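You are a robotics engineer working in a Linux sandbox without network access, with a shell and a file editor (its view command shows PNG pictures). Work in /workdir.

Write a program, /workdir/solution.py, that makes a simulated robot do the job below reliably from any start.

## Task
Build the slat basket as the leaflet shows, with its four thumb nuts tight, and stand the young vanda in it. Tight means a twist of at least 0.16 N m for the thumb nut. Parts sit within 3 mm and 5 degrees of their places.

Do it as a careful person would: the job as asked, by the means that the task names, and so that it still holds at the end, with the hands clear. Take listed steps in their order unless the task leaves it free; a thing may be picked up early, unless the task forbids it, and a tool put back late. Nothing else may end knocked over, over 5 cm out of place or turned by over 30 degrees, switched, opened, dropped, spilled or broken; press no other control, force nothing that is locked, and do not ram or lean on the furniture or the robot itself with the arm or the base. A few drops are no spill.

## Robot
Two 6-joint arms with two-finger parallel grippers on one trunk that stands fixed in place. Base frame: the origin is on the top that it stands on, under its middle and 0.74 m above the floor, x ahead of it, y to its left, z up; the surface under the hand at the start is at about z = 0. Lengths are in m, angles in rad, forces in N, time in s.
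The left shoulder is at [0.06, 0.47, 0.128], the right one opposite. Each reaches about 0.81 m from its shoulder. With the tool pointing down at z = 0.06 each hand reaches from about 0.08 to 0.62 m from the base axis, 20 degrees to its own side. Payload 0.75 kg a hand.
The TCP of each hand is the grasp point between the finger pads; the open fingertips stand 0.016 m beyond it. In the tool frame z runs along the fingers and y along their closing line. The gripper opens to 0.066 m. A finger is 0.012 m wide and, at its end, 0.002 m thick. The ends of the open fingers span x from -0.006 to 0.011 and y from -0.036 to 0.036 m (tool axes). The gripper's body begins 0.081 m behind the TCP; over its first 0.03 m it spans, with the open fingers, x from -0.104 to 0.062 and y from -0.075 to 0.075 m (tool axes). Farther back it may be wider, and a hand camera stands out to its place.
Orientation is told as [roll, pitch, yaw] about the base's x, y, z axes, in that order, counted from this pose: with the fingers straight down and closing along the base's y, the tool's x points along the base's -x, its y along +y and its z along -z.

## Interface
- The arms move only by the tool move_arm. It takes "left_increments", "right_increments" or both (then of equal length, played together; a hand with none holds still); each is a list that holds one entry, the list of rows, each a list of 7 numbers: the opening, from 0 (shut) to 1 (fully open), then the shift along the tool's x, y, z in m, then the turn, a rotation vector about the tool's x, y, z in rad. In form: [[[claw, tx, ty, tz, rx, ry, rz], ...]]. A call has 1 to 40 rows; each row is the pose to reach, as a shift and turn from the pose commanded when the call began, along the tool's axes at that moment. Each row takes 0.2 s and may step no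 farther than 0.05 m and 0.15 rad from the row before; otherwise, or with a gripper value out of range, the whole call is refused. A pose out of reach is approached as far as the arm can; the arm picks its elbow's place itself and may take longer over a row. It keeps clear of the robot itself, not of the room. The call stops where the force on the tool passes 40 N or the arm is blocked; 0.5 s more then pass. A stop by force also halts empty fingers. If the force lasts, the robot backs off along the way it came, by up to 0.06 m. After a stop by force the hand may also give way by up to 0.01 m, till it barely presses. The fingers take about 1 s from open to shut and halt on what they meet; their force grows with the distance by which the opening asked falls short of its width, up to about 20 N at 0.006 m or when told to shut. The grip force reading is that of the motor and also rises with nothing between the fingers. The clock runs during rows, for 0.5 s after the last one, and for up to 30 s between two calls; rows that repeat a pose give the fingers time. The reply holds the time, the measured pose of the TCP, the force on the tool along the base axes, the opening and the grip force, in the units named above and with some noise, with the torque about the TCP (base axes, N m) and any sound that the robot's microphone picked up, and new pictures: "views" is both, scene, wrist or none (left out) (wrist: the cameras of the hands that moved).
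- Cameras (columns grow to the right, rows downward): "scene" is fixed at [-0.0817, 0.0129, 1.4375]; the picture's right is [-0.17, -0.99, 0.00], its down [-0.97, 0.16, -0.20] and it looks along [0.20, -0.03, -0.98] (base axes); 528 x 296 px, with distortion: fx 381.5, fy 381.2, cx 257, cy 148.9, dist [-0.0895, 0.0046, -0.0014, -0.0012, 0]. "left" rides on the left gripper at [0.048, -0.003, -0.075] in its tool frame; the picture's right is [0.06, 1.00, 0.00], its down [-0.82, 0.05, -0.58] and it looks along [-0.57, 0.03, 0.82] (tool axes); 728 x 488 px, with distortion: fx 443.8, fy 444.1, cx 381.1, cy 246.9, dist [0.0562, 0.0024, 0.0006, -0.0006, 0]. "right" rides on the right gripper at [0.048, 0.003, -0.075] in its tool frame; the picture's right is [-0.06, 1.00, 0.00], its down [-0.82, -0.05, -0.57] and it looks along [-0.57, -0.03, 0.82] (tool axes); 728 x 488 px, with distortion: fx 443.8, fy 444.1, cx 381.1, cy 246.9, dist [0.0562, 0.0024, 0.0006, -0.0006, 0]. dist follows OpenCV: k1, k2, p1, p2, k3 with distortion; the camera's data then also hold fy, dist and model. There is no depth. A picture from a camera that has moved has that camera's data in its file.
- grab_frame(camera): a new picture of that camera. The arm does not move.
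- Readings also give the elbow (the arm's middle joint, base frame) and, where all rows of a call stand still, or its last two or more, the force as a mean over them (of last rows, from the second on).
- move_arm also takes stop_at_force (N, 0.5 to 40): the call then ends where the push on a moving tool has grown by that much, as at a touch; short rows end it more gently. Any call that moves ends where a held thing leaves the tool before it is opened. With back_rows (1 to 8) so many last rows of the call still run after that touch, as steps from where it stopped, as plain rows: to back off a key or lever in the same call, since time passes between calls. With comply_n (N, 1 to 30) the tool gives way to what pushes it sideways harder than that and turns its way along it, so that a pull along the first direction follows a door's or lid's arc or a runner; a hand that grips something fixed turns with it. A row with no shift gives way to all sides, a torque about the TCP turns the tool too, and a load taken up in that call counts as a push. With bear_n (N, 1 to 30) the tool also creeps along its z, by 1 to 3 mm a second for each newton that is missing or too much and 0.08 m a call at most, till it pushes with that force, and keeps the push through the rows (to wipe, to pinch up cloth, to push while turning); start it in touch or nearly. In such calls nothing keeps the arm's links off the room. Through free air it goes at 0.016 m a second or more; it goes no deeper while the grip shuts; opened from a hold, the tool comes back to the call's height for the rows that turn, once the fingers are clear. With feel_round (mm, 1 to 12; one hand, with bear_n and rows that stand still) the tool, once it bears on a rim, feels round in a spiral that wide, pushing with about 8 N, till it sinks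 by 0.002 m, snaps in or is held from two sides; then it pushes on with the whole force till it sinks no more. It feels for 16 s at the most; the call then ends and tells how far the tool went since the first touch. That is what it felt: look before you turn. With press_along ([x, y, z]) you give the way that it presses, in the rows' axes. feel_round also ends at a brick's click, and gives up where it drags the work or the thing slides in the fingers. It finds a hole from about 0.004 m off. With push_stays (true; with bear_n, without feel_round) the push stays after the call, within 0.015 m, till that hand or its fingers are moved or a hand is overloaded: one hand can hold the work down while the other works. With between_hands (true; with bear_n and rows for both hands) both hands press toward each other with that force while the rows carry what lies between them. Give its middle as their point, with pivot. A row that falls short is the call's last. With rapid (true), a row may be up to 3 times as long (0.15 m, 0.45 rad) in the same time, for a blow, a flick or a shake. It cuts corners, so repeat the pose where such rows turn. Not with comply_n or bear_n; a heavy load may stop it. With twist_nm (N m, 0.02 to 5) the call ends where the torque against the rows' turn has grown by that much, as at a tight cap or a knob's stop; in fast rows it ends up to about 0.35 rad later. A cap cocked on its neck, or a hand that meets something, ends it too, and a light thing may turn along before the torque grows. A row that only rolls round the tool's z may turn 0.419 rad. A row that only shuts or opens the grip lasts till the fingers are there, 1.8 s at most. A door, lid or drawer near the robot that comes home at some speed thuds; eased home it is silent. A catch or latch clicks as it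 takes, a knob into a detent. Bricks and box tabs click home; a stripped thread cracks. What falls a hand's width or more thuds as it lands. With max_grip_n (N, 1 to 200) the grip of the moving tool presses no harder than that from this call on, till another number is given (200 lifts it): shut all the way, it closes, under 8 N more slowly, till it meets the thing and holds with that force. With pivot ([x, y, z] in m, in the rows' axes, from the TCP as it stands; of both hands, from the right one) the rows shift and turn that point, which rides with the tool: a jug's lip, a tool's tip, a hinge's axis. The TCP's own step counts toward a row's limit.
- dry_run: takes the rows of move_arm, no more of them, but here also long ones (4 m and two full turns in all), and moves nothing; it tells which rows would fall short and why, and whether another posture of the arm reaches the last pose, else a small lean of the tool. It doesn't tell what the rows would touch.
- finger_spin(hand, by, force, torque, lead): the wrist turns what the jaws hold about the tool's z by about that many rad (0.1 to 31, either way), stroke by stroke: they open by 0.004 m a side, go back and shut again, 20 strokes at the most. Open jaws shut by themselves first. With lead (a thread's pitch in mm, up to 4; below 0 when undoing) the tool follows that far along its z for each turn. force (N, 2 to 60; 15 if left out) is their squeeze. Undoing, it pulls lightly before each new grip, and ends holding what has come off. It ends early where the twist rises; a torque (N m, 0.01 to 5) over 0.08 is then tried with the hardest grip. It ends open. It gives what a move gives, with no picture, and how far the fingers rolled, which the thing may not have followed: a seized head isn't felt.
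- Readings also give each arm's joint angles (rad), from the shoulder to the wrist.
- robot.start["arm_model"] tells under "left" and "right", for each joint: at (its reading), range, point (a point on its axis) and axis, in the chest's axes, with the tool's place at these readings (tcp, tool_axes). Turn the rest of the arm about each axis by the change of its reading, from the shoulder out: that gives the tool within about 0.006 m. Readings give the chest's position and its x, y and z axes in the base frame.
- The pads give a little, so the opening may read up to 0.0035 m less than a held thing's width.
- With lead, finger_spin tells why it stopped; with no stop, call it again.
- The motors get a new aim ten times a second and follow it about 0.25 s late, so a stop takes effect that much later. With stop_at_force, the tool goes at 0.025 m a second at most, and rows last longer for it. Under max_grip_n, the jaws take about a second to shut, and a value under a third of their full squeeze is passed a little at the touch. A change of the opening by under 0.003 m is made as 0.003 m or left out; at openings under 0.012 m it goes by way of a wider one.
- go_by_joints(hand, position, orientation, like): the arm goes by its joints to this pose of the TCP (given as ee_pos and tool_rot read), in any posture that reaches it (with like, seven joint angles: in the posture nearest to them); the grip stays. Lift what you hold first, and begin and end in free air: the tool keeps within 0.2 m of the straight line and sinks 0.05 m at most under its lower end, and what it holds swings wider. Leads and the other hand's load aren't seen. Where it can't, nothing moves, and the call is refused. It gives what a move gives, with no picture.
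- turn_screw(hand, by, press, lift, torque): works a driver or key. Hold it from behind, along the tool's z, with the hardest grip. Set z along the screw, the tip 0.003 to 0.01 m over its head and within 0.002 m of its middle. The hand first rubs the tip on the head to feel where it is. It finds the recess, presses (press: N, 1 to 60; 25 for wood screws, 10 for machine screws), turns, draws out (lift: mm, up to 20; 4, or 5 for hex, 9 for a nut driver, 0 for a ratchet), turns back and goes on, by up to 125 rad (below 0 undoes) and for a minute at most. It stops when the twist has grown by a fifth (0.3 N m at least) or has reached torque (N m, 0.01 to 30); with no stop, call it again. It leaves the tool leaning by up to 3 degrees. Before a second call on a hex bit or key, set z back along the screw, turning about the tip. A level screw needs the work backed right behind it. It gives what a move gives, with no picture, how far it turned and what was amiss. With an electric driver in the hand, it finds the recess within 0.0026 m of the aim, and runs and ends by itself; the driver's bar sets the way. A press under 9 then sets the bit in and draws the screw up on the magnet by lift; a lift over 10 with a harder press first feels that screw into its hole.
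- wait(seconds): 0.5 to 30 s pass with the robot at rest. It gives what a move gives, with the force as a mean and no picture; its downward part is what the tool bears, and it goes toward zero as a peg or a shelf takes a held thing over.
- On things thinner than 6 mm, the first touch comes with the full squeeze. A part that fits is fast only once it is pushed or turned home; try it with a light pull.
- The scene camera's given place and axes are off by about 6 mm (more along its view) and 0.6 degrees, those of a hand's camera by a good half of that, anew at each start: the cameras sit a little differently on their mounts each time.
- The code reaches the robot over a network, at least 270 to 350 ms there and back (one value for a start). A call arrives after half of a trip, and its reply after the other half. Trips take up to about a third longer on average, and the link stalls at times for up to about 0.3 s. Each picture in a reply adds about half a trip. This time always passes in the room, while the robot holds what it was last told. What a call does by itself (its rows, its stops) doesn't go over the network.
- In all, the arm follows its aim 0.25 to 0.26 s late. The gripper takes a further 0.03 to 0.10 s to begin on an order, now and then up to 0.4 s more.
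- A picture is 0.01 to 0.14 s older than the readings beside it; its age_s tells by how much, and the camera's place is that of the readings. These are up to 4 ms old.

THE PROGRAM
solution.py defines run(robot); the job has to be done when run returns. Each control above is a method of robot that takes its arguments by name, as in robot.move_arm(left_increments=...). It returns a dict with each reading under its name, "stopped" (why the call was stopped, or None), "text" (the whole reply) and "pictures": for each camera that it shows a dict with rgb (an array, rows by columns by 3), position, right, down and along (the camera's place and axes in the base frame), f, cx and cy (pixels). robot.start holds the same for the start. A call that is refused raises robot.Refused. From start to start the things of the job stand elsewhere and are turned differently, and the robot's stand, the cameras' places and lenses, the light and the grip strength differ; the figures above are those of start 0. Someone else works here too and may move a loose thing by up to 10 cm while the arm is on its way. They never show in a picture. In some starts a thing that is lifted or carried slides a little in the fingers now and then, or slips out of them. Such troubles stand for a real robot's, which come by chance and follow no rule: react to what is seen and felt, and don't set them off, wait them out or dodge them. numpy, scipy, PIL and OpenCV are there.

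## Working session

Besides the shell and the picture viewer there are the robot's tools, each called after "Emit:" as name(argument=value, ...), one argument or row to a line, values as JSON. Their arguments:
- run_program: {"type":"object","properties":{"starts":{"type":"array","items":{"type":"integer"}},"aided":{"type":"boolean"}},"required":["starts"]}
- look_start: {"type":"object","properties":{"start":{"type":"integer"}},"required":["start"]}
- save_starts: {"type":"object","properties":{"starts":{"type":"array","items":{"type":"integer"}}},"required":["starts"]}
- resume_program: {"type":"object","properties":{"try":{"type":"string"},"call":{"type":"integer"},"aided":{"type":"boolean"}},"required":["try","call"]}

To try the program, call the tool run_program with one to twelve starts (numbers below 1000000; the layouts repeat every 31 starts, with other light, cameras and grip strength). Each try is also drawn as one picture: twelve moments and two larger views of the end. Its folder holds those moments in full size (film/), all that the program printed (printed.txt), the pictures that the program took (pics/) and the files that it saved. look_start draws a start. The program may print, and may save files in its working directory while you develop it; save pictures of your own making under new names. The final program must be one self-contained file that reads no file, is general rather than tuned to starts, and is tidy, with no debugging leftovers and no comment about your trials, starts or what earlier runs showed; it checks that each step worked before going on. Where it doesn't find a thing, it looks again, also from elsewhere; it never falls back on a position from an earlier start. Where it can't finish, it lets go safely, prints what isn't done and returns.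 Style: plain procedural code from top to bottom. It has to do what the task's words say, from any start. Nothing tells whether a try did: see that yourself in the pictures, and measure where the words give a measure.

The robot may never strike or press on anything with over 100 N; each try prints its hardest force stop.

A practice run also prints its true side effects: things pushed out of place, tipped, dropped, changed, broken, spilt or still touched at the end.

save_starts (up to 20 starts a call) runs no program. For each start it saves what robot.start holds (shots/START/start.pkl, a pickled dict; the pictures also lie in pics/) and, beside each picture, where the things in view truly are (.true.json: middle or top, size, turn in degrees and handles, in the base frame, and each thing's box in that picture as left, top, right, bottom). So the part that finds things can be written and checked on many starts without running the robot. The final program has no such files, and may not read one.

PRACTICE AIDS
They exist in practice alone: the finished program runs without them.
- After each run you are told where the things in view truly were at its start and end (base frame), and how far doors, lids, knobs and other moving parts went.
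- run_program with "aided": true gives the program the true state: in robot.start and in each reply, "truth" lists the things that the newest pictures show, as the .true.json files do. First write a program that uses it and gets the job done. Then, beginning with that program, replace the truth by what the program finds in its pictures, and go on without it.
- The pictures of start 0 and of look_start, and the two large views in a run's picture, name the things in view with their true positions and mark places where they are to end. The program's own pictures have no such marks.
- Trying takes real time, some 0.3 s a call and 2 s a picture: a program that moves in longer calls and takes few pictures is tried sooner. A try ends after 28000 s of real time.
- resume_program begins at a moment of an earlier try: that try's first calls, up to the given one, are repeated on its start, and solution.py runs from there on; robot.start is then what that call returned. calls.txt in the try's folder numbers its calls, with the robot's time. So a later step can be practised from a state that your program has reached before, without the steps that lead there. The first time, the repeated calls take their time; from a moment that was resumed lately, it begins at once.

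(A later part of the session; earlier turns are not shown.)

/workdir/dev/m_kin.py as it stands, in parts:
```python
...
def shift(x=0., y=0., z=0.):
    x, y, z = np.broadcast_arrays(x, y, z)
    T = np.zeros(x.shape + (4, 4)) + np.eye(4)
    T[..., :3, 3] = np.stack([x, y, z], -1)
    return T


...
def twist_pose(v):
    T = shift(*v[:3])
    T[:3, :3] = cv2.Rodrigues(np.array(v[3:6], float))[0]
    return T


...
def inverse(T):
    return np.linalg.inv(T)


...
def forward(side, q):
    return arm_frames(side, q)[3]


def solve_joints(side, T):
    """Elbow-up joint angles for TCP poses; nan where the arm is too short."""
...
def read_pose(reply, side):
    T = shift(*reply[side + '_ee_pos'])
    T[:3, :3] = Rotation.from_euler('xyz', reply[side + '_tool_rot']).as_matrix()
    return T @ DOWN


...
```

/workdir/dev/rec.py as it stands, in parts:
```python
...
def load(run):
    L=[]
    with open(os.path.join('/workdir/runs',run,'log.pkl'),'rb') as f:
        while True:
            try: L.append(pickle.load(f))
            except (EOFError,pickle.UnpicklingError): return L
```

View /workdir/tmp/a.png

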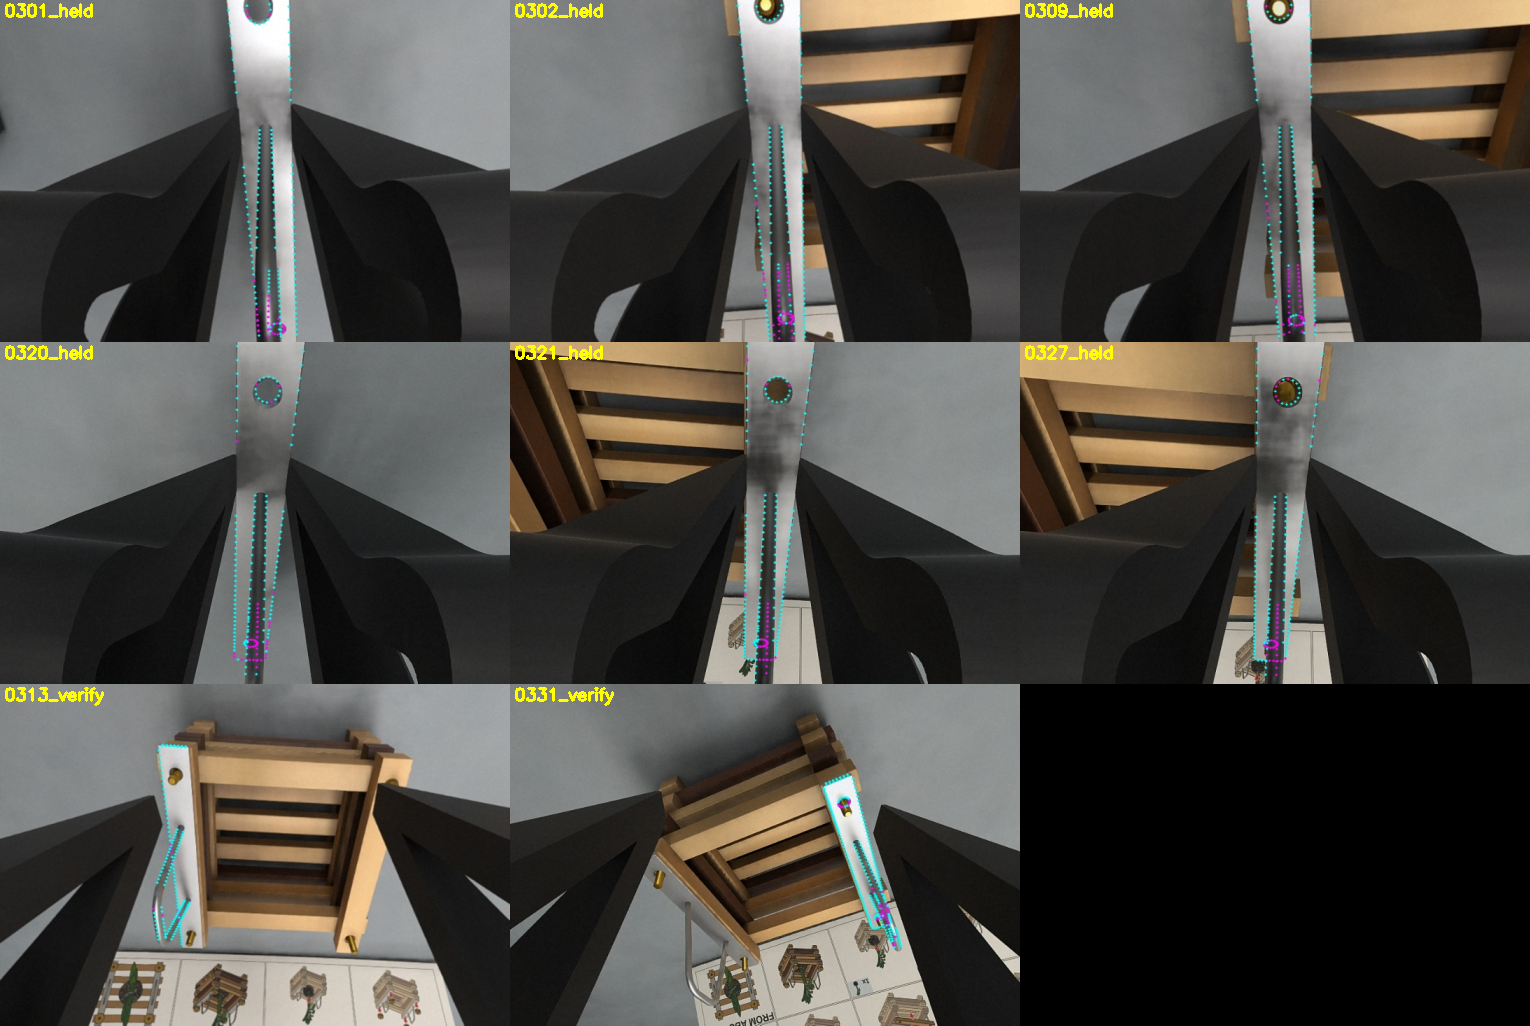

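```bash
cd /workdir; cat > tmp/t20.py <<'E'
import sys; sys.path.insert(0,'/workdir/dev')
from m_job import *; from tu import *
def jac(side,q):
    T=forward(side,q); J=[]
    for d in np.eye(6)*1e-6:
        U=forward(side,q+d); J.append(np.r_[(U-T)[:3,3],Rotation.from_matrix((U@inverse(T))[:3,:3]).as_rotvec()]*1e6)
    return np.array(J).T
for run in ['018_start7','011_start0','011_start7']:
  L=rec.load(run); C={}; D={s:[] for s in SIDES}
  for name,kw,r in L[1:]:
    if name=='go_by_joints':
        T=shift(*kw['position']); T[:3,:3]=Rotation.from_euler('xyz',kw['orientation']).as_matrix(); C[kw['hand']]=T@DOWN
    if name=='move_arm':
        for s in SIDES:
            if s+'_increments' in kw and s in C:
                if r['stopped']: del C[s]; continue
                C[s]=C[s]@twist_pose(kw[s+'_increments'][0][-1][1:])
                q=solve_joints(s,read_pose(r,s)); c=solve_joints(s,C[s])
                D[s].append(np.r_[c-q,jac(s,q).T@np.r_[r[s+'_force'],r[s+'_moment']]])
  for s in SIDES:
    d=np.array(D[s]); d=d[np.isfinite(d).all(1)]
    print(run,s,len(d),'K',np.array([np.polyfit(d[:,j],d[:,6+j],1)[0] for j in range(6)]),'r',np.array([np.corrcoef(d[:,j],d[:,6+j])[0,1] for j in range(6)]),'lead sd',d[:,:6].std(0)*1000,'tau sd',d[:,6:].std(0))
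E
python3 tmp/t20.py; grep -h -B3 -A1 STOPPED runs/011_start{2,3,13,0}/dbg.txt | cut -c1-150
```

```text
018_start7 left 18 K [ -32.41   11.12 -186.81   -8.12  113.53   -0.89] r [-0.37  0.08 -0.85 -0.25  0.37 -0.1 ] lead sd [ 2.39 12.9  12.36  3.44  7.27  3.82] tau sd [0.21 1.85 2.73 0.11 2.21 0.03]
018_start7 right 19 K [ -44.3   -86.8  -163.93  -16.38  -48.35    3.55] r [-0.45 -0.68 -0.69 -0.43 -0.32  0.31] lead sd [ 2.6  14.43  7.73  3.55  8.25  3.84] tau sd [0.26 1.84 1.83 0.14 1.23 0.04]
011_start0 left 146 K [  -4.04  -88.66 -167.25  -12.     -3.15   -1.69] r [-0.03 -0.47 -0.66 -0.23 -0.01 -0.28] lead sd [2.4  8.16 8.62 2.83 5.77 4.59] tau sd [0.29 1.52 2.18 0.14 1.37 0.03]
011_start0 right 145 K [ -43.64  -71.26 -171.55  -14.32   -8.8    -1.22] r [-0.29 -0.44 -0.62 -0.31 -0.03 -0.17] lead sd [2.2  9.13 7.68 3.14 5.19 3.73] tau sd [0.33 1.47 2.12 0.14 1.4  0.03]
011_start7 left 151 K [ -28.35  -56.47 -102.12   -9.75  -21.7    -1.49] r [-0.19 -0.36 -0.43 -0.22 -0.08 -0.19] lead sd [ 3.24 10.07  9.5   3.36  5.86  4.29] tau sd [0.49 1.57 2.24 0.15 1.65 0.03]
011_start7 right 204 K [ -10.    -60.03 -109.25   -8.73   -5.76   -0.7 ] r [-0.12 -0.55 -0.5  -0.21 -0.02 -0.09] lead sd [ 3.29 12.2   8.05  3.21  5.47  4.15] tau sd [0.26 1.33 1.76 0.13 1.27 0.03]
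124 368s lowered [0.1 0.  0.5]
125 370s gripped 15.00
126 372s held 122 0.98 [-0.1  0.2 -0.5 -2.7 -5.9 -1.9] [0.1 3.3]
127 375s STOPPED stopped in row 5 (left hand): the held thing left the tool; the commanded pose is now the measured one
--
33 148s take left dark 12 True [ 0.  -0.3 -0.1]
36 153s lowered [-0.2  0.2 -0.1]
37 155s gripped 14.80
38 158s STOPPED stopped in row 7 (left hand): the held thing left the tool; the commanded pose is now the measured one
38 158s LOST 0.00
--
77 308s take left dark 21 True [-0.  -0.1 -0.4]
80 314s lowered [-0.4 -0.5 -0.7]
81 315s gripped 14.80
82 318s STOPPED stopped in row 7 (left hand): the held thing left the tool; the commanded pose is now the measured one
82 318s LOST 0.00
--
173 561s take left pale 14 True [-0.   0.  -0.1]
176 567s lowered [ 0.2 -0.  -0.6]
177 569s gripped 14.80
178 572s STOPPED stopped in row 7 (left hand): the held thing left the tool; the commanded pose is now the measured one
178 572s LOST 0.00
```

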